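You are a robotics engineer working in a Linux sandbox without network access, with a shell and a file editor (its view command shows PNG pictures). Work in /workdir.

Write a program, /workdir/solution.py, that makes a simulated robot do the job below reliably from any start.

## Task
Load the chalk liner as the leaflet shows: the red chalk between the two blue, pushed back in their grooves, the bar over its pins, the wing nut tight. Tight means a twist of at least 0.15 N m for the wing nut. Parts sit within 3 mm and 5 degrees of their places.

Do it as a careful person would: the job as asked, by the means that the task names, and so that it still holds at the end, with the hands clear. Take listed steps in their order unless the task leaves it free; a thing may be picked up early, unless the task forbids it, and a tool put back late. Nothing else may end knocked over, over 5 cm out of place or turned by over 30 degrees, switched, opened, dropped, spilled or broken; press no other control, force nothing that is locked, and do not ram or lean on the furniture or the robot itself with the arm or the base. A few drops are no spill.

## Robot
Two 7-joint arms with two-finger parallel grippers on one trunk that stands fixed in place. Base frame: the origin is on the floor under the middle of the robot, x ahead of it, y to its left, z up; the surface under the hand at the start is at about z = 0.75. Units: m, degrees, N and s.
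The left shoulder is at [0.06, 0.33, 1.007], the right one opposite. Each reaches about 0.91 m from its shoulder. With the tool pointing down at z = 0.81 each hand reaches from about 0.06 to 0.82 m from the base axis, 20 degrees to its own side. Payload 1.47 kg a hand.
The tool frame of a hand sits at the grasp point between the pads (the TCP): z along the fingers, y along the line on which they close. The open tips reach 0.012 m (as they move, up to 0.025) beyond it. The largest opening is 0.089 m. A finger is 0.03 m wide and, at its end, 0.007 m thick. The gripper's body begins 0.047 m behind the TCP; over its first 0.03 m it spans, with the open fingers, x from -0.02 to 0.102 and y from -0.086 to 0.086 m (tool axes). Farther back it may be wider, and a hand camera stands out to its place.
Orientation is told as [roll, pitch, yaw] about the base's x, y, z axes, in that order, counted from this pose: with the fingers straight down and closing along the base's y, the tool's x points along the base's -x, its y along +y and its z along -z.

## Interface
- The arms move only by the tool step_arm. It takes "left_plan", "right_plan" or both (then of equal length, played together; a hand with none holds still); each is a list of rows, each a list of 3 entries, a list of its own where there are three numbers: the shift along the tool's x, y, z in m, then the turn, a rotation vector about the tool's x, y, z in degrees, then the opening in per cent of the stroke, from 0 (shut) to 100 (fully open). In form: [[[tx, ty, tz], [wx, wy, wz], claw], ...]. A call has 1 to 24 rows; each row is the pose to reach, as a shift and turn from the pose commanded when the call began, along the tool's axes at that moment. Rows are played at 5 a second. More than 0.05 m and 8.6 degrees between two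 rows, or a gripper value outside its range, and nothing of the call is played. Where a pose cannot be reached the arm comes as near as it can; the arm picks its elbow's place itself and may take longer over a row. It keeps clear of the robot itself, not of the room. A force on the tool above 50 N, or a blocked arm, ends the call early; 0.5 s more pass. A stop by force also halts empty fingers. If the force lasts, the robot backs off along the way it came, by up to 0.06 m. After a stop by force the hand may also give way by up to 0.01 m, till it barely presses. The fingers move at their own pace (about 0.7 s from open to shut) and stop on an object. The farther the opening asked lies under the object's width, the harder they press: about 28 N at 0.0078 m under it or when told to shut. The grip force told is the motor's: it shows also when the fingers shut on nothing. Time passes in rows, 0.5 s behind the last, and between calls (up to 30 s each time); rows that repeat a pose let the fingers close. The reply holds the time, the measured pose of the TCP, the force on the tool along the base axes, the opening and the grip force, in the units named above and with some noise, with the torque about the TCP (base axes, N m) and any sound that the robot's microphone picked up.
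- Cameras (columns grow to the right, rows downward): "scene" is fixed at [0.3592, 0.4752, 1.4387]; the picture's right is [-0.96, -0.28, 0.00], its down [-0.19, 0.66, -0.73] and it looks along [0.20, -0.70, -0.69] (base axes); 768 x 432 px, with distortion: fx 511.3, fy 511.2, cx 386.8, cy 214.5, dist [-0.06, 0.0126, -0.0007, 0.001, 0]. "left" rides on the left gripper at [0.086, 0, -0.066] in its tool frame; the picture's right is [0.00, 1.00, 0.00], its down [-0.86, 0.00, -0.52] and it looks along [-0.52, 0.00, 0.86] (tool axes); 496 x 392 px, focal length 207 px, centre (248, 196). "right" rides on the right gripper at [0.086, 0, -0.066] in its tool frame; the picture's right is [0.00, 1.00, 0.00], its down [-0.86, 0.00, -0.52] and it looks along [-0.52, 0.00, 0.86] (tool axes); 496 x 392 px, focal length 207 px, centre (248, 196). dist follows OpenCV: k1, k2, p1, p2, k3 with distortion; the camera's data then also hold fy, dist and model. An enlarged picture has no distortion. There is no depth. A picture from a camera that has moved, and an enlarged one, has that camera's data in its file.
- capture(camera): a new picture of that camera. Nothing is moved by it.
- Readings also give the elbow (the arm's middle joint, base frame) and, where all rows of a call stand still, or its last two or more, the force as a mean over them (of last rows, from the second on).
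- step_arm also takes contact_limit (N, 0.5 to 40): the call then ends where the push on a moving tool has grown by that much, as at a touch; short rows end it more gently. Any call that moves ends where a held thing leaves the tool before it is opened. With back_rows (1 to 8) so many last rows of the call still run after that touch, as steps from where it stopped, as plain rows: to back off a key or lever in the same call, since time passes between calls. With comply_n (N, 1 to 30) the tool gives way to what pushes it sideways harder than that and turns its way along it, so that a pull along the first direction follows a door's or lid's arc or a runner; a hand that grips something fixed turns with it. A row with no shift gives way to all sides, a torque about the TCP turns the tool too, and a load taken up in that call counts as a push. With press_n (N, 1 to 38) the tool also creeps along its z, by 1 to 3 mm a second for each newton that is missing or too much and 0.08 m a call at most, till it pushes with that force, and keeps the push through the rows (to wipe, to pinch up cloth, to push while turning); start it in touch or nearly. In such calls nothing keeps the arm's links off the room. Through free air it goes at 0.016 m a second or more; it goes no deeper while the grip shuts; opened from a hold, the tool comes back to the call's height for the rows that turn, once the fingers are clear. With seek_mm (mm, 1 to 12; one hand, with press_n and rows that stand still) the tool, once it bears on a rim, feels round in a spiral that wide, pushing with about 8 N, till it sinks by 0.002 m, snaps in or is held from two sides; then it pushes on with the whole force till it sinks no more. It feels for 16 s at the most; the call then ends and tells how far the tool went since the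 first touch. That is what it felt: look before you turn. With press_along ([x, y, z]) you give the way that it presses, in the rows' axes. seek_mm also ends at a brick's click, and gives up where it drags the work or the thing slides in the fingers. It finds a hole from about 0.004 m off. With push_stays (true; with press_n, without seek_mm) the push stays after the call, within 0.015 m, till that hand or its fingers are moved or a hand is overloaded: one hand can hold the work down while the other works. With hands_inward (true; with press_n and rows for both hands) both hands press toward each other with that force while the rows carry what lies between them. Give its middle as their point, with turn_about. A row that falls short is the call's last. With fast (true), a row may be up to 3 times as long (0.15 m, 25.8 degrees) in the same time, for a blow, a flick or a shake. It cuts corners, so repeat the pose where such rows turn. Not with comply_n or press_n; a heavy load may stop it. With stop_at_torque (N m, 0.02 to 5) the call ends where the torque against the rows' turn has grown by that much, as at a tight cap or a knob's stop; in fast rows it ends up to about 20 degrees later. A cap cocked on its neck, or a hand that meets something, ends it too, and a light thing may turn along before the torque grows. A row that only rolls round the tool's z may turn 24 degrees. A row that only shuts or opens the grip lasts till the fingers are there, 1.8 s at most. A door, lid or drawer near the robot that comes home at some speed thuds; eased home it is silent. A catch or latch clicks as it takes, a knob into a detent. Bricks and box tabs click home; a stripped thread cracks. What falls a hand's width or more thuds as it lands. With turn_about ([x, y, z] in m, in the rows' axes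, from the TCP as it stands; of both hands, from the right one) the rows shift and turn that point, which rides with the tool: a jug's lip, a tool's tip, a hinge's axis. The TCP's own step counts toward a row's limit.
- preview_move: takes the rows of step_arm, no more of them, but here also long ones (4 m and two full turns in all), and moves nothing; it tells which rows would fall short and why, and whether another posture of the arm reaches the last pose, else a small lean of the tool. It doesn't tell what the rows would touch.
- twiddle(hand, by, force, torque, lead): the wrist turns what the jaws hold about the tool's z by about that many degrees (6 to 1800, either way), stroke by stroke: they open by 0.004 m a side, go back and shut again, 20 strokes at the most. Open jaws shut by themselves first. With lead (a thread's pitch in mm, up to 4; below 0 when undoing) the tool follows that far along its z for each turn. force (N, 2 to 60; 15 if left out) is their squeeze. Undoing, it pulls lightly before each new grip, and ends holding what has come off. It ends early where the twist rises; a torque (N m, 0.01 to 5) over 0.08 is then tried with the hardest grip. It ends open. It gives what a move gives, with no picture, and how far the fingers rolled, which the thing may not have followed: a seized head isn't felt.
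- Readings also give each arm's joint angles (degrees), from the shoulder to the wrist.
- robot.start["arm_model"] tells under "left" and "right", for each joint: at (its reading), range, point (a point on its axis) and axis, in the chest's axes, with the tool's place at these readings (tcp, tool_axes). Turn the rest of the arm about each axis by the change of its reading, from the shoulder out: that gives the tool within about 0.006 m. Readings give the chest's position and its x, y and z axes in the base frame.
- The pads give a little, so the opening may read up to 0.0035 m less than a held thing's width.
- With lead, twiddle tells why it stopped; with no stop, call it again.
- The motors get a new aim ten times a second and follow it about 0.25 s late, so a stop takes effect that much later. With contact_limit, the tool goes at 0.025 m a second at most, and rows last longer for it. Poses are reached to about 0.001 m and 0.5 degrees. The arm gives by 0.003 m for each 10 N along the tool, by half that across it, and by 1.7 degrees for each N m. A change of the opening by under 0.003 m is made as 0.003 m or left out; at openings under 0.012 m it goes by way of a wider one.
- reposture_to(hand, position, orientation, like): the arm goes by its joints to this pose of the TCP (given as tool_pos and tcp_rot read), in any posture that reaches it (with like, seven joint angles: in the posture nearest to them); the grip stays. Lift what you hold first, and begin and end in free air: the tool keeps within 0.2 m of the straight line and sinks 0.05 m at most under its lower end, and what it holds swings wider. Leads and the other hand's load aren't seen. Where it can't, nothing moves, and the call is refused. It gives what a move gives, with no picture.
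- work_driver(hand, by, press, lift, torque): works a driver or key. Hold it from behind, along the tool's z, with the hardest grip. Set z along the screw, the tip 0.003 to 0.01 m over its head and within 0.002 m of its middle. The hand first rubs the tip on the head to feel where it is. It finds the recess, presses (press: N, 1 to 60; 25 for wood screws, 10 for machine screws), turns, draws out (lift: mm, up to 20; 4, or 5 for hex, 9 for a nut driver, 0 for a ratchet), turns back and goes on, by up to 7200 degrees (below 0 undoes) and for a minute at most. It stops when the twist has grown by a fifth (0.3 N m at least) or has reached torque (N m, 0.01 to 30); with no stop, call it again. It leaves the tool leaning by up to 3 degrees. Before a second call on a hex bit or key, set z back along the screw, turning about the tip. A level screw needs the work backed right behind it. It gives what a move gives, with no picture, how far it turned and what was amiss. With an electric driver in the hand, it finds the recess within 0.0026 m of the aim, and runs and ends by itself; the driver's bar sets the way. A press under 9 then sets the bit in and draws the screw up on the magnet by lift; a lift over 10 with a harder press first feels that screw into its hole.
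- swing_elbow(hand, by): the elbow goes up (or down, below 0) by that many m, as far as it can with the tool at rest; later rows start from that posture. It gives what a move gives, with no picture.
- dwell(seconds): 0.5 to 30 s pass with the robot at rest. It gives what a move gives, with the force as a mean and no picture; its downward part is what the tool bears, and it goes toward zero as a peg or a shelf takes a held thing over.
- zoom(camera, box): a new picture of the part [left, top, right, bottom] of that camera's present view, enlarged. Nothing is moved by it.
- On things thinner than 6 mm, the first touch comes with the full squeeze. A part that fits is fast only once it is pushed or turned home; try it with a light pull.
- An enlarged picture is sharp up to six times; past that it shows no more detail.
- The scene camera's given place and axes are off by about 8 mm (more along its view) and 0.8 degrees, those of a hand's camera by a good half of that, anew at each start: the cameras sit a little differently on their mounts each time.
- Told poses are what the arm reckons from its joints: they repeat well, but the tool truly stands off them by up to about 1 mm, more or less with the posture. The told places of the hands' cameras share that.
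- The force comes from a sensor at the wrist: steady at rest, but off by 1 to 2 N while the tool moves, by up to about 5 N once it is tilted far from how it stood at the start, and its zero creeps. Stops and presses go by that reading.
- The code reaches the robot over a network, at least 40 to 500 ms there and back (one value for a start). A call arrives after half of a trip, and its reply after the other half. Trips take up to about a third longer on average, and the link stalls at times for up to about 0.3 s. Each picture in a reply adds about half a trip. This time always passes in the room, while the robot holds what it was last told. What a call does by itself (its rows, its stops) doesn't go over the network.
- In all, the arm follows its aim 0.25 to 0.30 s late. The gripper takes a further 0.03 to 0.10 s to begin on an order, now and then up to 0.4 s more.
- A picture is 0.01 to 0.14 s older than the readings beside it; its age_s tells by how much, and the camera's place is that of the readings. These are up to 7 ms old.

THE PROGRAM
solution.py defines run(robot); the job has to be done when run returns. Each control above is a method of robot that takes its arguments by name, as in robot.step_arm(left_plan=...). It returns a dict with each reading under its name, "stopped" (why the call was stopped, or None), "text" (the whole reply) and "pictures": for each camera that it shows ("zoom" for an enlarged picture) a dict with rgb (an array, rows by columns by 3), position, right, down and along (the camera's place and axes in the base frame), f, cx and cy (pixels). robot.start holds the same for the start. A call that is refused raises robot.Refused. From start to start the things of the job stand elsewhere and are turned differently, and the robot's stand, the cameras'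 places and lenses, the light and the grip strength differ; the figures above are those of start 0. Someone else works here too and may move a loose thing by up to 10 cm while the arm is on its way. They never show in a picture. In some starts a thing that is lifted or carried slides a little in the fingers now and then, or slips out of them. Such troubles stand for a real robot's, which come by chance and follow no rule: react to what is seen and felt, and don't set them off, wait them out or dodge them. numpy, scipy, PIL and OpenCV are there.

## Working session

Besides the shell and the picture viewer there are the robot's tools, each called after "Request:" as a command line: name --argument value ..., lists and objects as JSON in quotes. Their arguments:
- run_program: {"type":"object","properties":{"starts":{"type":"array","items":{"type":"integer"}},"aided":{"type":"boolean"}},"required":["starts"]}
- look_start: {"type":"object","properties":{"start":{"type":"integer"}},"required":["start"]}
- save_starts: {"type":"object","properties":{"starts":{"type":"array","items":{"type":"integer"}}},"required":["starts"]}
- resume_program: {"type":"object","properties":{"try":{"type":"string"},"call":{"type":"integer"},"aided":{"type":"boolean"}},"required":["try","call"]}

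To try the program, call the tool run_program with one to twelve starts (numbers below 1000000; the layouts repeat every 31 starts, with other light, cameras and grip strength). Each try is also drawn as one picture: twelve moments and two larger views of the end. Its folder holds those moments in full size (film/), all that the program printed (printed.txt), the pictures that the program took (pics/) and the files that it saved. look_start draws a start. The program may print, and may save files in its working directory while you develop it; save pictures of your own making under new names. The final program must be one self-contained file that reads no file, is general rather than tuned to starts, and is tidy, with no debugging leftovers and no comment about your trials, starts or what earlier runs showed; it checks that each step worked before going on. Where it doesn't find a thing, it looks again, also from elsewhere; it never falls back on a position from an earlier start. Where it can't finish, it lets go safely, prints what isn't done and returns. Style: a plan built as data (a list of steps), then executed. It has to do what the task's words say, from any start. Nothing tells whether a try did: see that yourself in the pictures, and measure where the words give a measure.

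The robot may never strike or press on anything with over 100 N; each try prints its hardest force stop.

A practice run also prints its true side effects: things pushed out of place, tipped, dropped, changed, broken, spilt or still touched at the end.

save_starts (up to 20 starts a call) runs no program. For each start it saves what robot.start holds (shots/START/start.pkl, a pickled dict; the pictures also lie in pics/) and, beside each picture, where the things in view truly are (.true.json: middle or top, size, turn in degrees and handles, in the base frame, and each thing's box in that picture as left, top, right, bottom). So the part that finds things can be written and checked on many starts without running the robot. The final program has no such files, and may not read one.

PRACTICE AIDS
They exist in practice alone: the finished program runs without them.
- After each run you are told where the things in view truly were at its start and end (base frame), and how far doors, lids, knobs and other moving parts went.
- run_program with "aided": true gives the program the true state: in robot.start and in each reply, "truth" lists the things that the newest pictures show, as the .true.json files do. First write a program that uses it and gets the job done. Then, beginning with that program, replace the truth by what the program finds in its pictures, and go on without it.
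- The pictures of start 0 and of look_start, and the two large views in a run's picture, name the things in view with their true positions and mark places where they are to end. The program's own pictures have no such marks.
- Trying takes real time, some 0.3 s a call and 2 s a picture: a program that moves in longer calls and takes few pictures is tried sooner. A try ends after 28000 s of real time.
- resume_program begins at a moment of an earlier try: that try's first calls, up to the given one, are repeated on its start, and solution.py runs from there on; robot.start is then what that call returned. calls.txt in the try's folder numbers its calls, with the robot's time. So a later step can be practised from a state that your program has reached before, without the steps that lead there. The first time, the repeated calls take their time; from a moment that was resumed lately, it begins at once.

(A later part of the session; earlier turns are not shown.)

```bash
cd /workdir; ls; wc -l dev/src/*.py; cat dev/build.sh; cat dev/ed.py; cat dev/src/a_geom.py dev/src/b_hand.py
```

```text
dev
pics
runs
shots
solution.py
start0
tools_sum.py
  286 dev/src/a_geom.py
  167 dev/src/b_hand.py
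  257 dev/src/c_view.py
  173 dev/src/d_parts.py
  224 dev/src/e_cell.py
  239 dev/src/f_handle.py
  428 dev/src/g_steps.py
   53 dev/src/z_plan.py
 1827 total
#!/bin/bash
cd /workdir
if [ "$1" = final ]; then cat dev/src/*.py > solution.py; else cat dev/src/*.py dev/hooks.py $1 > solution.py; fi
python3 -c "import solution" && wc -l solution.py

def sub(path,pairs):
    p='/workdir/dev/src/'+path if '/' not in path else path; s=open(p).read()
    for a,b in pairs:
        assert s.count(a)==1,(path,s.count(a),a)
        s=s.replace(a,b)
    open(p,'w').write(s)
def between(path,a,b,new):
    p='/workdir/dev/src/'+path if '/' not in path else path; s=open(p).read(); i=s.index(a); j=s.index(b,i) if b else len(s)
    open(p,'w').write(s[:i]+new+s[j:])
def rep(name,a,b): sub(name+'.py',[(a,b)])
def btw(name,a,b,new): between(name+'.py',a,b,new)
"""Load the chalk liner: three chalks into their grooves, the bar over its pins, the wing nut tight.

The job is a list of steps (PLAN, at the end of this file).  Each step is a loop of look, act and
look again, so a part that was moved, slid in the fingers or fell is found anew and fetched.
Things are found by fitting the edges of their shapes to the hand cameras' pictures.
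Units are metres, degrees and newtons; a pose is a 4 x 4 matrix in the base frame.
"""
from collections import Counter, namedtuple
from functools import lru_cache, partial
from itertools import islice, product

import cv2
import numpy as np
from numpy.linalg import inv, norm
from scipy.ndimage import gaussian_filter1d
from scipy.optimize import least_squares
from scipy.spatial import ConvexHull
from scipy.spatial.transform import Rotation

MM = 0.001
X, Y, Z = np.eye(3)


class Setback(Exception):
    """An action did not work out; the step it belongs to looks again and starts over."""


# ---------------------------------------------------------------------------------- poses

def rot(vector):
    return Rotation.from_rotvec(np.asarray(vector, float), degrees=True).as_matrix()


def rotvec(matrix):
    return Rotation.from_matrix(matrix[:3, :3]).as_rotvec(degrees=True)


def frame(place=(0, 0, 0), axes=np.eye(3)):
    pose = np.eye(4)
    pose[:3, :3], pose[:3, 3] = axes, place
    return pose


def shift(x=0.0, y=0.0, z=0.0):
    return frame((x, y, z))


def turn(x=0.0, y=0.0, z=0.0):
    return frame(axes=rot((x, y, z)))


def apply(pose, points):
    return np.asarray(points) @ pose[:3, :3].T + pose[:3, 3]


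def unit(vector):
    return vector / (norm(vector, axis=-1, keepdims=True) + 1e-12)


def wrap(angle, period=360.0):
    return (angle + period / 2) % period - period / 2


def azimuth(vector):
    return float(np.degrees(np.arctan2(vector[1], vector[0])))


def angle_between(a, b):
    return float(np.degrees(np.arctan2(norm(np.cross(a, b)), a @ b)))


def swing(a, b):
    """The shortest turn (a rotation vector) from direction a to direction b."""
    return unit(np.cross(a, b)) * angle_between(a, b)


def raised(pose, height):
    return shift(z=height) @ pose


DOWN = turn(y=180)      # the tool with its fingers straight down, closing along y


def tool_pose(place, yaw):
    return frame(place) @ turn(z=yaw) @ DOWN


# --------------------------------------------------------------------------------- shapes

def box(xs, ys, zs):
    return np.array(list(product(xs, ys, zs)), float)


def ring(x, y, z, radius, count=24):
    a = np.arange(count) * 2 * np.pi / count
    return np.c_[x + radius * np.cos(a), y + radius * np.sin(a), np.full(count, z)]


def lathe(x, y, *profile):
    """A round body about an upright axis, from (radius, height) pairs."""
    return np.vstack([ring(x, y, z, radius) for radius, z in profile])


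def mirrored(outline):
    return list(outline) + [(-x, y) for x, y in outline]


def rounded(outline, top, radius):
    """A slab with rounded edges, which stands out from the outline by their radius."""
    bend = [(radius * np.cos(a), radius * (1 - np.sin(a))) for a in np.radians((0, 30, 60, 90))]
    return np.vstack([ring(x, y, z, out, 12) for x, y in outline for out, up in bend for z in (up, top - up)])


class Shape:
    """A union of convex solids, each given by its corners in mm, with points along its edges.

    holes are (x, y, z, radius) of round openings in a face that looks along +z (or along -z
    where the radius is negative).
    """

    def __init__(self, solids, spacing=2.0, holes=()):
        self.corners = [np.asarray(solid, float) * MM for solid in solids]
        self.points = np.vstack(self.corners)
        self.low, self.high = self.points.min(axis=0), self.points.max(axis=0)
        self.middle = (self.low + self.high) / 2
        self.boxes = [(corners.min(axis=0), corners.max(axis=0)) for corners in self.corners]
        hulls = [ConvexHull(corners) for corners in self.corners]
        self.planes = [np.unique(hull.equations.round(7), axis=0) for hull in hulls]
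        rows = [row for hull in hulls for row in self._edge_points(hull, spacing * MM)]
        for x, y, z, radius in holes:
            rim = ring(0, 0, 0, 1.0, 20)
            rows += [np.r_[(np.array([x, y, z]) + abs(radius) * r) * MM, np.cross(Z, r),
                           np.sign(radius) * Z, np.sign(radius) * Z, 1] for r in rim]
        rows = np.array(rows)
        at, one, other = rows[:, 0:3], rows[:, 6:9], rows[:, 9:12]
        aside = 0.2 * MM * (one - other)
        seam = (self.distance(at + aside) < -1e-5) | (self.distance(at - aside) < -1e-5)
        rows = rows[~seam & (self.distance(at) > -1e-5)]
        self.at, self.along, self.one, self.other = np.split(rows[:, :12], 4, axis=1)
        self.sharp = rows[:, 12] > 0

    @staticmethod
    def _edge_points(hull, spacing):
        """Rows of: a point, the edge's direction, the two faces' normals, whether it is sharp."""
        for face, neighbours in enumerate(hull.neighbors):
            for k, neighbour in enumerate(neighbours):
                one, other = hull.equations[face, :3], hull.equations[neighbour, :3]
                if neighbour < face or one @ other > 0.9999:
                    continue
                a, b = hull.points[np.delete(hull.simplices[face], k)]
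                count = max(1, round(norm(b - a) / spacing))
                for t in (np.arange(count) + 0.5) / count:
                    yield np.r_[a + (b - a) * t, unit(b - a), one, other, one @ other < 0.8]

    def distance(self, points, enough=MM):
        """A lower bound on each point's distance from the shape, up to enough; negative inside."""
        least = np.full(len(points), enough)
        for (low, high), p in zip(self.boxes, self.planes):
            near = ((points > low - enough) & (points < high + enough)).all(axis=1)
            least[near] = np.minimum(least[near], (points[near] @ p[:, :3].T + p[:, 3]).max(axis=1))
        return least

    def height(self, points):
        """The shape's top over or under each point; minus infinity beside it."""
        tops = []
        for p in self.planes:
            beyond = points[:, :2] @ p[:, :2].T + p[:, 3]
            up = p[:, 2] > 1e-6
            top = (-beyond[:, up] / p[up, 2]).min(axis=1)
            tops.append(np.where((beyond + top[:, None] * p[:, 2]).max(axis=1) < 1e-6, top, -np.inf))
        return np.max(tops, axis=0)

    def hides(self, eye, points):
        """Which of the points lie behind the shape as seen from eye."""
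        hidden = np.zeros(len(points), bool)
        rays = points - eye
        for (low, high), p in zip(self.boxes, self.planes):
            near = norm(np.cross(unit(rays), (low + high) / 2 - eye), axis=1) < norm(high - low) / 2
            start = p[:, :3] @ eye + p[:, 3] + 0.1 * MM
            rate = rays[near] @ p[:, :3].T
            t = -start / np.where(np.abs(rate) < 1e-12, 1e-12, rate)
            enters = np.where(rate < 0, t, 0.0).max(axis=1)
            hidden[near] |= enters < np.where(rate >= 0, t, 1.0).min(axis=1).clip(max=1.0)
        return hidden

    def edges_seen(self, eye):
        """Indices of the edge points that face eye, and which of them lie on an outline."""
        one = ((eye - self.at) * self.one).sum(axis=1) > 0
        other = ((eye - self.at) * self.other).sum(axis=1) > 0
        index = np.nonzero((one != other) | (self.sharp & one))[0]
        index = index[~self.hides(eye, self.at[index])]
        return index, (one != other)[index]


def gap(shape, pose, other, other_pose, enough=15 * MM):
    """The room between two shapes, as far as it is less than enough."""
    room = enough
    apart = norm(apply(pose, shape.middle) - apply(other_pose, other.middle))
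    if apart > (norm(shape.high - shape.low) + norm(other.high - other.low)) / 2 + enough:
        return room
    for one, two, between in ((shape, other, inv(other_pose) @ pose), (other, shape, inv(pose) @ other_pose)):
        points = apply(between, np.r_[one.at, one.points])
        points = points[((points > two.low - enough) & (points < two.high + enough)).all(axis=1)]
        if len(points):
            room = min(room, two.distance(points, enough).min())
    return room


# The board's frame: the middle of the mat on the board's top, x toward the rim and the leaflet.
BOARD_THICKNESS = 12 * MM
MAT_HALF, MAT_TOP = np.array([65, 120]) * MM, 1 * MM
MAT = Shape([box((-65, 65), (-120, 120), (0.4, 1))], spacing=6)
BOARD = Shape(
    [box((-90, 130), (-275, 265), (-12, 0)), box((122, 130), (-275, 265), (0, 16)),
     box((-65, 65), (-120, 120), (0, 1))]
    + [box((-68, 68), (y - 4, y + 4), (0, 8)) for y in (-235, -185)]
    + [box((x + side * 6, x + side * 8.5), (y - 4, y + 4), (8, 12))
       for x, y, side in product((-44, 1, 46), (-235, -185), (-1, 1))]
    + [box((x - 4, x + 4), (162, 228), (0, 8)) for x in (-40, 30)], spacing=8)
SURROUNDINGS = Shape(
    [box((-900, 900), (-900, 900), (-100, -12)),
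     [(x, y, z) for x, z in ((135, -12), (330, 255), (330, -12)) for y in (-290, 290)]], spacing=500)

# The holder's frame: under the middle of its head's rear edge, y along the handle.
HOLDER_TOP, GROOVE_FLOOR, GROOVE_END, GROOVE_PITCH = 16 * MM, 10 * MM, -22 * MM, 35 * MM
STUD_Y, STUD_TOP = -13 * MM, 36 * MM
HEAD = rounded(mirrored([(48.5, -68.4), (48.5, -1.6)]), 16.1, 1.6)
HOLDER = Shape(
    [HEAD.clip(max=(99, 99, 10)), HEAD.clip(min=(-99, -22, 10)), box((-48, 48), (-5.1, -0.3), (15, 20))]
    + [HEAD.clip((left, -99, 10), (right, -22, 99))
       for left, right in ((-99, -40.3), (-29.7, -5.3), (5.3, 29.7), (40.3, 99))]
    + [rounded(mirrored(outline), 16, 2.8) for outline in (
        [(47.5, -2.8), (13.8, 6.4)], [(11, 0), (8.5, 41)], [(8.5, 41), (11.7, 93), (10.2, 99), (4, 103.3)])]
    + [lathe(x, -13, (2.5, 15), (2.5, 31.3), (1.6, 32.3)) for x in (-35, 35)]
    + [lathe(0, -13, (3, 15), (3, 35.1), (2.1, 36.1))],
    holes=[(0, 92.8, 16.1, 2.8)])

# A chalk's frame: its middle, x along it.
CHALK_HALF, CHALK_RADIUS = 40 * MM, 5 * MM
CHALK = Shape([lathe(0, 0, (4.4, -40), (5, -39.3), (5, 39.3), (4.4, 40))[:, ::-1]])

# The bar's frame: its middle, x along it, the holes toward +y.
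BAR_HALF, BAR_HOLES_Y = np.array([50, 22.5, 4]) * MM, 9.5 * MM
BAR = Shape([box((-50, 50), (-22.5, 22.5), (-4, 4))],
            holes=[(x, 9.5, 4, radius) for x, radius in ((-35, 3.1), (0, 3.6), (35, 3.1))])

# The nut's frame: the middle of its foot, z along its bore, x from wing to wing.
WING_TIP = np.array([17.4, 0, 10.5]) * MM
WING = [(5.2, 1.8), (11.3, 3.3), (17.4, 10.3), (16.8, 15.6), (15.2, 17.3), (11.6, 17.3), (4.6, 8.6)]
NUT = Shape([lathe(0, 0, (6.5, 0), (5.2, 9))]
            + [[(side * r, y, z) for r, z in WING for y in (-1.4, 1.4)] for side in (-1, 1)],
            spacing=1.0, holes=[(0, 0, 9, 3.2), (0, 0, 0, -3.2)])

# Where the parts belong, in the holder's frame.
CHALK_SEATS = [shift(x, GROOVE_END - CHALK_HALF, GROOVE_FLOOR + CHALK_RADIUS) @ turn(z=90)
               for x in (-GROOVE_PITCH, 0, GROOVE_PITCH)]
BAR_SEAT = shift(0, STUD_Y - BAR_HOLES_Y, GROOVE_FLOOR + 2 * CHALK_RADIUS + BAR_HALF[2])
NUT_SEAT = shift(0, STUD_Y, BAR_SEAT[2, 3] + BAR_HALF[2])
NUT_START = shift(0, STUD_Y, STUD_TOP)

# The gripper, in the tool's frame.
STROKE, FINGER_HALF = 88.8 * MM, 15.3 * MM
GIVE = 0.55 * MM    # by how much the arm and its drives give along the tool for each newton
GRIPPER = Shape([box((-20, 102), (-86, 86), (-77, -47)), box((-30, 118), (-60, 60), (-110, -66)),
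                 box((-50, 50), (-50, 50), (-290, -110))], spacing=15)
CAMERA = frame((0.0865, 0, -0.0664), rot((0, -31.14, 0)) @ rot((0, 0, 90)))


def tip_reach(opening):
    """How far the fingertips stand beyond the TCP; they swing on an arc as they open."""
    return float(np.interp(opening, np.array([0, 10, 20, 35, 50, 70, 89]) * MM,
                           np.array([24.2, 24.8, 24.9, 24.3, 22.7, 18.5, 13]) * MM))


@lru_cache(maxsize=None)
def fingers(opening):
    """The fingers and their links at an opening in whole mm."""
    half, tip = FINGER_HALF / MM, tip_reach(opening * MM) / MM
    return Shape([box((-width, width), side * (opening / 2 + np.array([inner, outer])), (tip - back, tip - front))
                  for side in (-1, 1)
                  for width, inner, outer, front, back in ((half, 0, 7, 0, 62), (half, 0, 13, 17, 62),
                                                           (18, 0, 20, 40, 72), (18, -4, 34, 55, 85))], spacing=3)


def fingers_at(opening):
    return fingers(round(opening / MM))


# --------------------------------------------------------------------------------- motion

ROOMY_POSTURE = [-85, 45, 85, 115, -40, 75, -60]      # elbow outward, all joints far from their ends


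class Hand:
    """One arm: its last readings, moves to poses in the base frame, and its camera."""

    def __init__(self, robot, side):
        self.robot, self.side = robot, side
        self.sense = 1 if side == "right" else -1
        model = robot.start["arm_model"][side]
        points = np.array(model["point"])
        self.shoulder = points[0] + robot.start["chest position"]
        self.length = norm(points[3] - points[1]) + norm(points[4] - points[3])
        wrist = np.array(model["tool_axes"]) @ (np.array(model["tcp"]) - points[5])
        self.wrist_aside, self.wrist_back = norm(wrist[:2]), wrist[2]
        self.mount = np.eye(4)      # the camera's true pose in its told frame
        self.read(robot.start)
        self.asked = min(self.opening, STROKE)

    def read(self, reply):
        def reading(name):
            return reply[f"{self.side}_{name}"]
        axes = Rotation.from_euler("xyz", reading("tcp_rot"), degrees=True).as_matrix()
        self.pose = frame(reading("tool_pos"), axes) @ DOWN
        self.force = np.array(reply.get(f"{self.side}_mean force", reading("contact_force")))
        self.moment = np.array(reading("moment"))
        self.opening, self.squeeze = reading("width"), reading("gripper_force")
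        self.joints = reading("joint angles")
        self.wrist = self.sense * self.joints[6]
        self.stopped = reply.get("stopped")

    @property
    def place(self):
        return self.pose[:3, 3]

    @property
    def holding(self):
        return self.squeeze > 6 and self.opening > max(self.asked + 0.5 * MM, 1.2 * MM)

    @property
    def cramped(self):
        """Whether the arm has drifted into a posture in which a joint may run into its end."""
        return self.joints[1] < 0 or self.joints[5] < 10 or max(abs(self.joints[k]) for k in (0, 2, 4)) > 145

    def spare_reach(self, pose):
        """How much farther the arm could stretch at this pose of the tool."""
        way = pose[:3, :3].T @ (pose[:3, 3] - self.shoulder) - self.wrist_back * Z
        return self.length - np.hypot(norm(way[:2]) - self.wrist_aside, way[2])

    def wrist_at(self, pose):
        """Roughly the last joint's angle at this pose; it grows with a turn about the tool's z."""
        outward = unit((pose[:3, 3] - self.shoulder) * (1, 1, 0))
        return wrap(15 * self.sense - azimuth(pose[:3, :3].T @ rot(swing(-Z, pose[:3, 2])) @ outward))

    def can(self, pose):
        """Whether the arm takes this pose with ease, and with its wrist well above the tool."""
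        way = pose[:3, 3] - self.shoulder
        return (self.spare_reach(pose) > 7 * MM and norm(way[:2]) > 0.25
                and abs(self.wrist_at(pose)) < 155 and unit(way[:2]) @ pose[:2, 2] < 0.72)

    def drawn_in(self, pose, spare=15 * MM):
        """The pose, brought toward the shoulder as far as it lies out of reach."""
        for _ in range(100):
            if self.spare_reach(pose) >= spare:
                break
            pose = frame(5 * MM * unit((self.shoulder - pose[:3, 3]) * (1, 1, 0))) @ pose
        return pose

    def call(self, control, **arguments):
        try:
            self.read(control(**arguments))
        except self.robot.Refused as refusal:
            raise Setback(f"a move was refused: {refusal}") from refusal
        return self.stopped

    def play(self, rows, **options):
        """Plays rows of (shift, turn) in the tool's axes; tells why it stopped early, if it did."""
        claw = float(np.clip(100 * self.asked / STROKE, 0, 100))
        plan = [[[float(v) for v in way], [float(v) for v in angle], claw] for way, angle in rows]
        return self.call(self.robot.step_arm, **{f"{self.side}_plan": plan}, **options)

    def reposture(self, goal):
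        angles = Rotation.from_matrix((goal @ DOWN)[:3, :3]).as_euler("xyz", degrees=True)
        self.call(self.robot.reposture_to, hand=self.side, position=goal[:3, 3].tolist(),
                  orientation=angles.tolist(), like=ROOMY_POSTURE)

    def rest(self, rows=3, **options):
        return self.play([(np.zeros(3), np.zeros(3))] * rows, **options)

    def jaws(self, opening):
        self.asked = opening
        self.rest(1)

    def spin(self, angle, step=20.0, **options):
        """Rolls the tool about its own z, which is clockwise from above when it points down."""
        count = max(1, int(np.ceil(abs(angle) / step)))
        return self.play([(np.zeros(3), Z * angle * (k + 1) / count) for k in range(count)], **options)

    def ease(self):
        """Takes back a downward push, which is stored in the arm's give."""
        for _ in range(3):
            if self.force[2] > 3.5:
                self.play([(-Z * GIVE * (self.force[2] - 1) * share, np.zeros(3)) for share in (0.5, 1, 1)])

    def route(self, start, goal, step, wrist=None):
        """Poses on the straight way, rolling the way round that keeps the wrist inside its range."""
        lean = swing(start[:3, 2], goal[:3, 2])
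        roll = rotvec((rot(lean) @ start[:3, :3]).T @ goal[:3, :3])[2]
        way = goal[:3, 3] - start[:3, 3]

        def on_the_way(t, roll):
            return frame(start[:3, 3] + way * t, rot(lean * t) @ start[:3, :3] @ rot(Z * roll * t))

        wrist = self.wrist_at(start) if wrist is None else wrist
        wrist += wrap(self.wrist_at(on_the_way(1, 0)) - self.wrist_at(start))
        if abs(roll) > 10 or abs(wrist + roll) > 200:
            roll += 360 * round((self.wrist_at(goal) - wrist - roll) / 360)
        count = int(max(1, np.ceil(norm(way) / step), np.ceil(np.hypot(norm(lean), roll) / 8)))
        return [on_the_way(k / count, roll) for k in range(1, count + 1)]

    def move(self, goal, step=0.04, **options):
        poses = self.route(self.pose, goal, step, self.wrist)
        for part in np.array_split(poses, int(np.ceil(len(poses) / 22))):
            if self.play([(pose[:3, 3], rotvec(pose)) for pose in inv(self.pose) @ part], **options):
                break
        return self.stopped

    def off(self, goal):
        """The distance and the angle between the tool and a pose."""
        return norm(goal[:3, 3] - self.place), norm(rotvec(inv(self.pose) @ goal))

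    def go(self, goal, within=2 * MM, step=0.04):
        """A move through free air that has to arrive."""
        for attempt in range(3):
            if self.move(goal, step):
                raise Setback(f"the {self.side} hand was stopped: {self.stopped}")
            distance, angle = self.off(goal)
            if distance < within * (1 + attempt) and angle < within / MM + attempt:
                return
        if distance > 4 * MM or angle > 3:
            raise Setback(f"the {self.side} hand falls short of its pose")

    def feel(self, goal, force, step=3 * MM):
        """Moves slowly toward a pose; tells whether it was stopped on the way."""
        return bool(self.move(goal, step, contact_limit=force))

    def picture(self):
        return self._view(self.robot.capture(camera=self.side)["pictures"][self.side])

    def close_up(self, points):
        """An enlarged picture that just holds these points."""
        whole = self.robot.start["pictures"][self.side]
        size = np.array(whole["rgb"].shape[1::-1], float)
        seen = apply(inv(self.pose @ CAMERA @ self.mount), points)
        pixels = seen[:, :2] / seen[:, 2:].clip(min=0.01) * whole["f"] + (whole["cx"], whole["cy"])
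        low, high = pixels.min(axis=0).clip(0, size), pixels.max(axis=0).clip(0, size)
        half = size / 2 * np.clip(((high - low) / size).max(), 1 / 5.5, 1)
        middle = ((low + high) / 2).clip(half, size - half)
        corners = [int(round(v)) for v in (*(middle - half), *(middle + half))]
        return self._view(self.robot.zoom(camera=self.side, box=corners)["pictures"]["zoom"])

    def _view(self, picture):
        return View(picture, self.mount, self.opening)
```

```bash
cd /workdir; cat dev/src/c_view.py
```

```text
# -------------------------------------------------------------------------------- pictures

class View:
    """A picture with its camera; for a hand camera also the tool's pose and the fingers."""

    def __init__(self, picture, mount=None, opening=None):
        self.rgb = np.asarray(picture["rgb"], np.float32)
        u, _, v = np.linalg.svd(np.c_[picture["right"], picture["down"], picture["along"]])
        self.told = frame(picture["position"], u @ v)
        self.pose = self.told if mount is None else self.told @ mount
        self.f, self.centre = picture["f"], np.array([picture["cx"], picture["cy"]]) - 0.5
        self.tool = self.told @ inv(CAMERA)
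        self.fingers = [] if opening is None else [(fingers_at(opening), self.tool)]

    @property
    def eye(self):
        return self.pose[:3, 3]

    def project(self, points):
        seen = apply(inv(self.pose), points)
        return seen[..., :2] / seen[..., 2:].clip(min=1e-3) * self.f + self.centre

    def on_level(self, pixels, height):
        """Where the rays through these pixels meet a level plane."""
        rays = np.c_[(np.atleast_2d(pixels) - self.centre) / self.f, np.ones(len(np.atleast_2d(pixels)))]
        rays = rays @ self.pose[:3, :3].T
        return self.eye + rays * ((height - self.eye[2]) / rays[:, 2:].clip(max=-1e-3))

    def inside(self, pixels, margin=1.0):
        return ((pixels >= margin) & (pixels <= np.array(self.rgb.shape[1::-1]) - 1 - margin)).all(axis=-1)

    def sees(self, points, others=()):
        """Which points are in the picture, and behind neither the fingers nor the other things."""
        seen = self.inside(self.project(points))
        for shape, pose in [*self.fingers, *others]:
            back = inv(pose)
            seen &= ~shape.hides(apply(back, self.eye), apply(back, points))
        return seen

    def sample(self, image, pixels):
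        pixels = np.asarray(pixels, np.float32)
        return cv2.remap(image, pixels[..., 0], pixels[..., 1], cv2.INTER_LINEAR,
                         borderMode=cv2.BORDER_REPLICATE)

    def from_above(self, image, corner, counts, pitch, height):
        """The image laid flat on a level plane (rows along x), and where it is known."""
        x, y = np.meshgrid(*(corner[k] + np.arange(counts[k]) * pitch for k in (0, 1)), indexing="ij")
        pixels = self.project(np.stack([x, y, np.full_like(x, height)], axis=-1))
        clear = np.ones(self.rgb.shape[:2], np.float32)
        for shape, pose in self.fingers:
            for corners in shape.corners:
                outline = self.project(apply(pose, corners)).clip(-5000, 5000).astype(np.int32)
                cv2.fillConvexPoly(clear, cv2.convexHull(outline), 0)
        return self.sample(image, pixels), self.inside(pixels) & (self.sample(clear, pixels) > 0.99)


def ramp(value, low, high):
    return np.clip((value - low) / (high - low), 0, 1).astype(np.float32)


def tint(rgb, one, other):
    """By how much one colour channel exceeds another, whatever the brightness."""
    return (rgb[..., one] - rgb[..., other]) / (rgb[..., one] + rgb[..., other] + 20)


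def green(rgb):
    return ramp(tint(rgb, 1, 0), 0.0, 0.06) * ramp(tint(rgb, 1, 2), -0.06, -0.02)


def red(rgb):
    return ramp(tint(rgb, 0, 1), 0.20, 0.30) * ramp(tint(rgb, 1, 2), 0.22, 0.14) * ramp(rgb[..., 0], 50, 80)


def blue(rgb):
    return ramp(tint(rgb, 2, 0), 0.12, 0.24) * ramp(tint(rgb, 2, 1), 0.04, 0.10)


def brass(rgb):
    return ramp(tint(rgb, 1, 2), 0.26, 0.36) * ramp(tint(rgb, 0, 1), 0.26, 0.20)


# -------------------------------------------------------------------- fitting shapes' edges

Fit = namedtuple("Fit", "pose score count")
Edges = namedtuple("Edges", "points pixels normals slope scale offsets weights")
CONTRAST = np.array([[0.33, 0.33, 0.33], [1.0, -1.0, 0.0], [0.5, 0.5, -1.0]], np.float32).T
PEAKS = 4


def find_edges(view, shape, pose, reach, others=(), colour=None):
    """Looks across each of the shape's visible edge points for edges in the picture.

    Gives up to PEAKS offsets (m) with weights for each point, and slope: how far the point moves
    across its edge for a shift in space.  With colour, an outline has to have that colour inside.
    """
    index, outline = shape.edges_seen(apply(inv(pose), view.eye))
    points = apply(pose, shape.at[index])
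    seen = view.sees(points, others)
    index, outline, points = index[seen], outline[seen], points[seen]
    if not len(index):
        return None
    pixels = view.project(points)
    scale = norm(points - view.eye, axis=1) / view.f
    tangents = unit(view.project(points + 1e-4 * shape.along[index] @ pose[:3, :3].T) - pixels)
    normals = tangents[:, ::-1] * (1, -1)
    slope = np.stack([((view.project(points + 1e-5 * axis) - pixels) * normals).sum(axis=1)
                      for axis in np.eye(3)], axis=1) * scale[:, None] / 1e-5
    outward = (shape.one[index] + shape.other[index]) @ pose[:3, :3].T
    sign = np.where((slope * outward).sum(axis=1) < 0, -1.0, 1.0)[:, None]
    normals, slope = normals * sign, slope * sign

    span = int(np.clip(reach / np.median(scale), 2, 70)) + 4
    steps = np.arange(-span, span + 0.25, 0.5)
    lines = pixels[:, None] + normals[:, None] * steps[:, None]
    profile = np.mean([view.sample(view.rgb, lines + side * tangents[:, None]) for side in (-1, 0, 1)], axis=0)
    plain = profile * colour(profile)[..., None] if colour in (red, blue) else profile
    change = 2 * norm(gaussian_filter1d(plain, 1.8, axis=1, order=1) @ CONTRAST, axis=2)
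    strength = change / (gaussian_filter1d(profile.mean(axis=2), 4, axis=1) + 20)
    strength = strength ** 2 / (strength ** 2 + 0.04 ** 2)
    if colour is not None:
        within = gaussian_filter1d(colour(profile), 1.5, axis=1)
        drop = (np.roll(within, 5, axis=1) - np.roll(within, -5, axis=1)).clip(0, 1)
        strength *= np.where(outline[:, None], 0.3 + 0.7 * drop, 1.0)
    before, after = np.roll(change, 1, axis=1), np.roll(change, -1, axis=1)
    strength *= (change > before) & (change >= after) & (np.abs(steps) < span - 2) & view.inside(lines, 2)
    exact = steps + 0.25 * (before - after) / (before + after - 2 * change).clip(max=-1e-6)
    best = np.argsort(-strength * (1 - 0.3 * np.abs(steps) / span), axis=1)[:, :PEAKS]
    return Edges(points, pixels, normals, slope, scale,
                 np.take_along_axis(exact, best, 1) * scale[:, None], np.take_along_axis(strength, best, 1))


def agreement(edges, moved, width):
    """How well each peak matches its edge point after that has moved across by so much."""
    width = np.maximum(width, 0.8 * edges.scale)[:, None]
    return edges.weights * np.exp(-0.5 * ((moved[..., None] - edges.offsets) / width) ** 2)


def fit(views, shape, pose, slack, others=(), colour=None, axes=np.eye(3), pivot=None, rounds=4):
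    """Moves a shape till its edges lie on those in the pictures.

    slack holds how far off it may be: three shifts (mm) along and three turns about the axes.
    """
    slack = np.asarray(slack, float) * np.repeat([MM, np.pi / 180], 3)
    pivot = shape.middle if pivot is None else pivot
    random, total = np.random.default_rng(0), np.zeros(6)
    score, count = 0.0, 0
    for stage in range(rounds):
        centre, spread = apply(pose, pivot), 0.3 ** stage
        radius = norm(shape.at - pivot, axis=1).max()
        reach = spread * (norm(slack[:3]) + 0.7 * radius * slack[3:].max()) + 0.7 * MM
        found = [find_edges(view, shape, pose, reach, others, colour) for view in views]
        found = [edges for edges in found if edges]
        if not found:
            return Fit(pose, 0.0, 0)
        edges = Edges(*(np.concatenate(field) for field in zip(*found)))
        effect = np.c_[edges.slope @ axes, np.cross(edges.points - centre, edges.slope) @ axes] * slack
        width = max(0.12 * reach, 0.15 * MM)
        some = Edges(*(field[::1 + len(effect) // 300] for field in edges))
        trials = np.r_[np.zeros((1, 6)), random.uniform(-spread, spread, (500, 6))]
        merit = agreement(some, trials @ effect[::1 + len(effect) // 300].T, 1.5 * width).max(axis=2).sum(axis=1)
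        results = [settle(edges, effect, trial, total, width) for trial in trials[np.argsort(-merit)[:4]]]
        score, step = max(results, key=lambda result: result[0])
        total, count = total + step, len(effect)
        step = step * slack
        pose = frame(centre + axes @ step[:3], rot(np.degrees(axes @ step[3:]))) @ frame(-centre) @ pose
    return Fit(pose, score, count)


def settle(edges, effect, step, total, width):
    """Reweighted least squares from one guess; gives the mean agreement and the step."""
    for narrowing in (1.5, 1.2, 1, 1, 0.8, 0.7, 0.6, 0.6):
        match = agreement(edges, effect @ step, width * narrowing)
        best = match.argmax(axis=1)[:, None]
        weight = np.take_along_axis(match, best, 1) / np.maximum(width, edges.scale)[:, None] ** 2
        target = np.take_along_axis(edges.offsets, best, 1)[:, 0]
        step = np.linalg.solve(effect.T @ (effect * weight) + 4 * np.eye(6),
                               (effect * weight).T @ target - 4 * total)
    return float(agreement(edges, effect @ step, max(width, 0.25 * MM)).max(axis=1).mean()), step


def edge_directions(image, known):
    """Two layers: how clear an edge each pixel is, times cosine and sine of twice its direction."""
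    image = cv2.GaussianBlur(image, (0, 0), 0.7)
    channels = (image @ CONTRAST) / (image.mean(axis=2, keepdims=True) + 20)
    down, across = (cv2.Sobel(channels, cv2.CV_32F, *order) / 8 for order in ((0, 1), (1, 0)))
    whole = (down ** 2 + across ** 2).sum(axis=2) + 0.02 ** 2
    known = cv2.erode(known.astype(np.uint8), np.ones((5, 5), np.uint8))
    return [(layer.sum(axis=2) / whole * known).astype(np.float32)
            for layer in (across ** 2 - down ** 2, -2 * down * across)]


def best_matches(layers, draw, yaws, corner, pitch, count):
    """Slides a turned pattern over top-down layers; gives the best (score, x, y, yaw) apart."""
    best = np.full(layers[0].shape, -np.inf, np.float32)
    best_yaw = np.zeros_like(best)
    for yaw in yaws:
        score = sum(cv2.filter2D(layer, -1, pattern, borderType=cv2.BORDER_CONSTANT)
                    for layer, pattern in zip(layers, draw(yaw)))
        best_yaw[score > best] = yaw
        best = np.maximum(best, score)
    matches = []
    for _ in range(count):
        i, j = np.unravel_index(best.argmax(), best.shape)
        matches.append((float(best[i, j]), corner[0] + i * pitch, corner[1] + j * pitch, float(best_yaw[i, j])))
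        cv2.circle(best, (int(j), int(i)), int(0.008 / pitch), -1e6, -1)
    return matches


def find_mat(views, height):
    """The green mat's pose, roughly: the best green rectangle of its size within reach."""
    corner, pitch, counts = (0.2, -0.6), 4 * MM, (200, 300)
    laid = [view.from_above(green(view.rgb), corner, counts, pitch, height) for view in views]
    layer = sum((2 * image - 1) * known for image, known in laid) / np.maximum(sum(known * 1.0 for _, known in laid), 1)
    grid = np.stack(np.meshgrid(*[np.arange(-42, 43) * pitch] * 2, indexing="ij"), axis=-1)

    def draw(yaw):
        out = (np.abs(grid @ rot(Z * yaw)[:2, :2]) - MAT_HALF).max(axis=-1)
        inner, outer = (out < 0) & (out > -0.016), (out > 0) & (out < 0.016)
        return [(inner / inner.sum() - outer / outer.sum()).astype(np.float32) / 2]

    score, x, y, yaw = best_matches([layer.astype(np.float32)], draw, range(-60, 61, 4), corner, pitch, 1)[0]
    return Fit(shift(x, y, height - MAT_TOP) @ turn(z=yaw), score, 0)


def calibrate(views, board):
    """The camera's true mounting and the board's pose, from several views of the mat's edges.

    The board's height is taken as known.  Also gives the edges' median miss in pixels.
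    """
    def unpack(v):
        return (frame(v[:3] * MM, rot(v[3:6] / 10)),
                frame(board[:3, 3] + np.r_[v[6:8], 0] * MM, rot(Z * v[8] / 10) @ board[:3, :3]))

    def misses(v):
        mount, pose = unpack(v)
        rows = []
        for view, (points, pixels, normals) in zip(views, marks):
            view.pose = view.told @ mount
            rows.append(((view.project(apply(pose, points)) - pixels) * normals).sum(axis=1))
        return np.concatenate(rows + [v[:6] * 0.05])

    marks = []
    for view in views:
        own = fit([view], MAT, board, (20, 20, 12, 1.5, 1.5, 5), colour=green)
        edges = find_edges(view, MAT, own.pose, 1 * MM, colour=green)
        if edges is None or own.score < 0.25:
            marks.append((np.zeros((0, 3)), np.zeros((0, 2)), np.zeros((0, 2))))
            continue
        good = (edges.weights[:, 0] > 0.6) & (np.abs(edges.offsets[:, 0]) < 1.5 * edges.scale)
        pixels = edges.pixels + edges.normals * (edges.offsets[:, :1] / edges.scale[:, None])
        marks.append((apply(inv(own.pose), edges.points[good]), pixels[good], edges.normals[good]))
    if sum(len(points) > 30 for points, _, _ in marks) < 3:
        raise Setback("the mat is not seen well enough to calibrate the camera")
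    result = least_squares(misses, np.zeros(9), loss="soft_l1", f_scale=0.5)
    return (*unpack(result.x), float(np.median(np.abs(misses(result.x)))))
```

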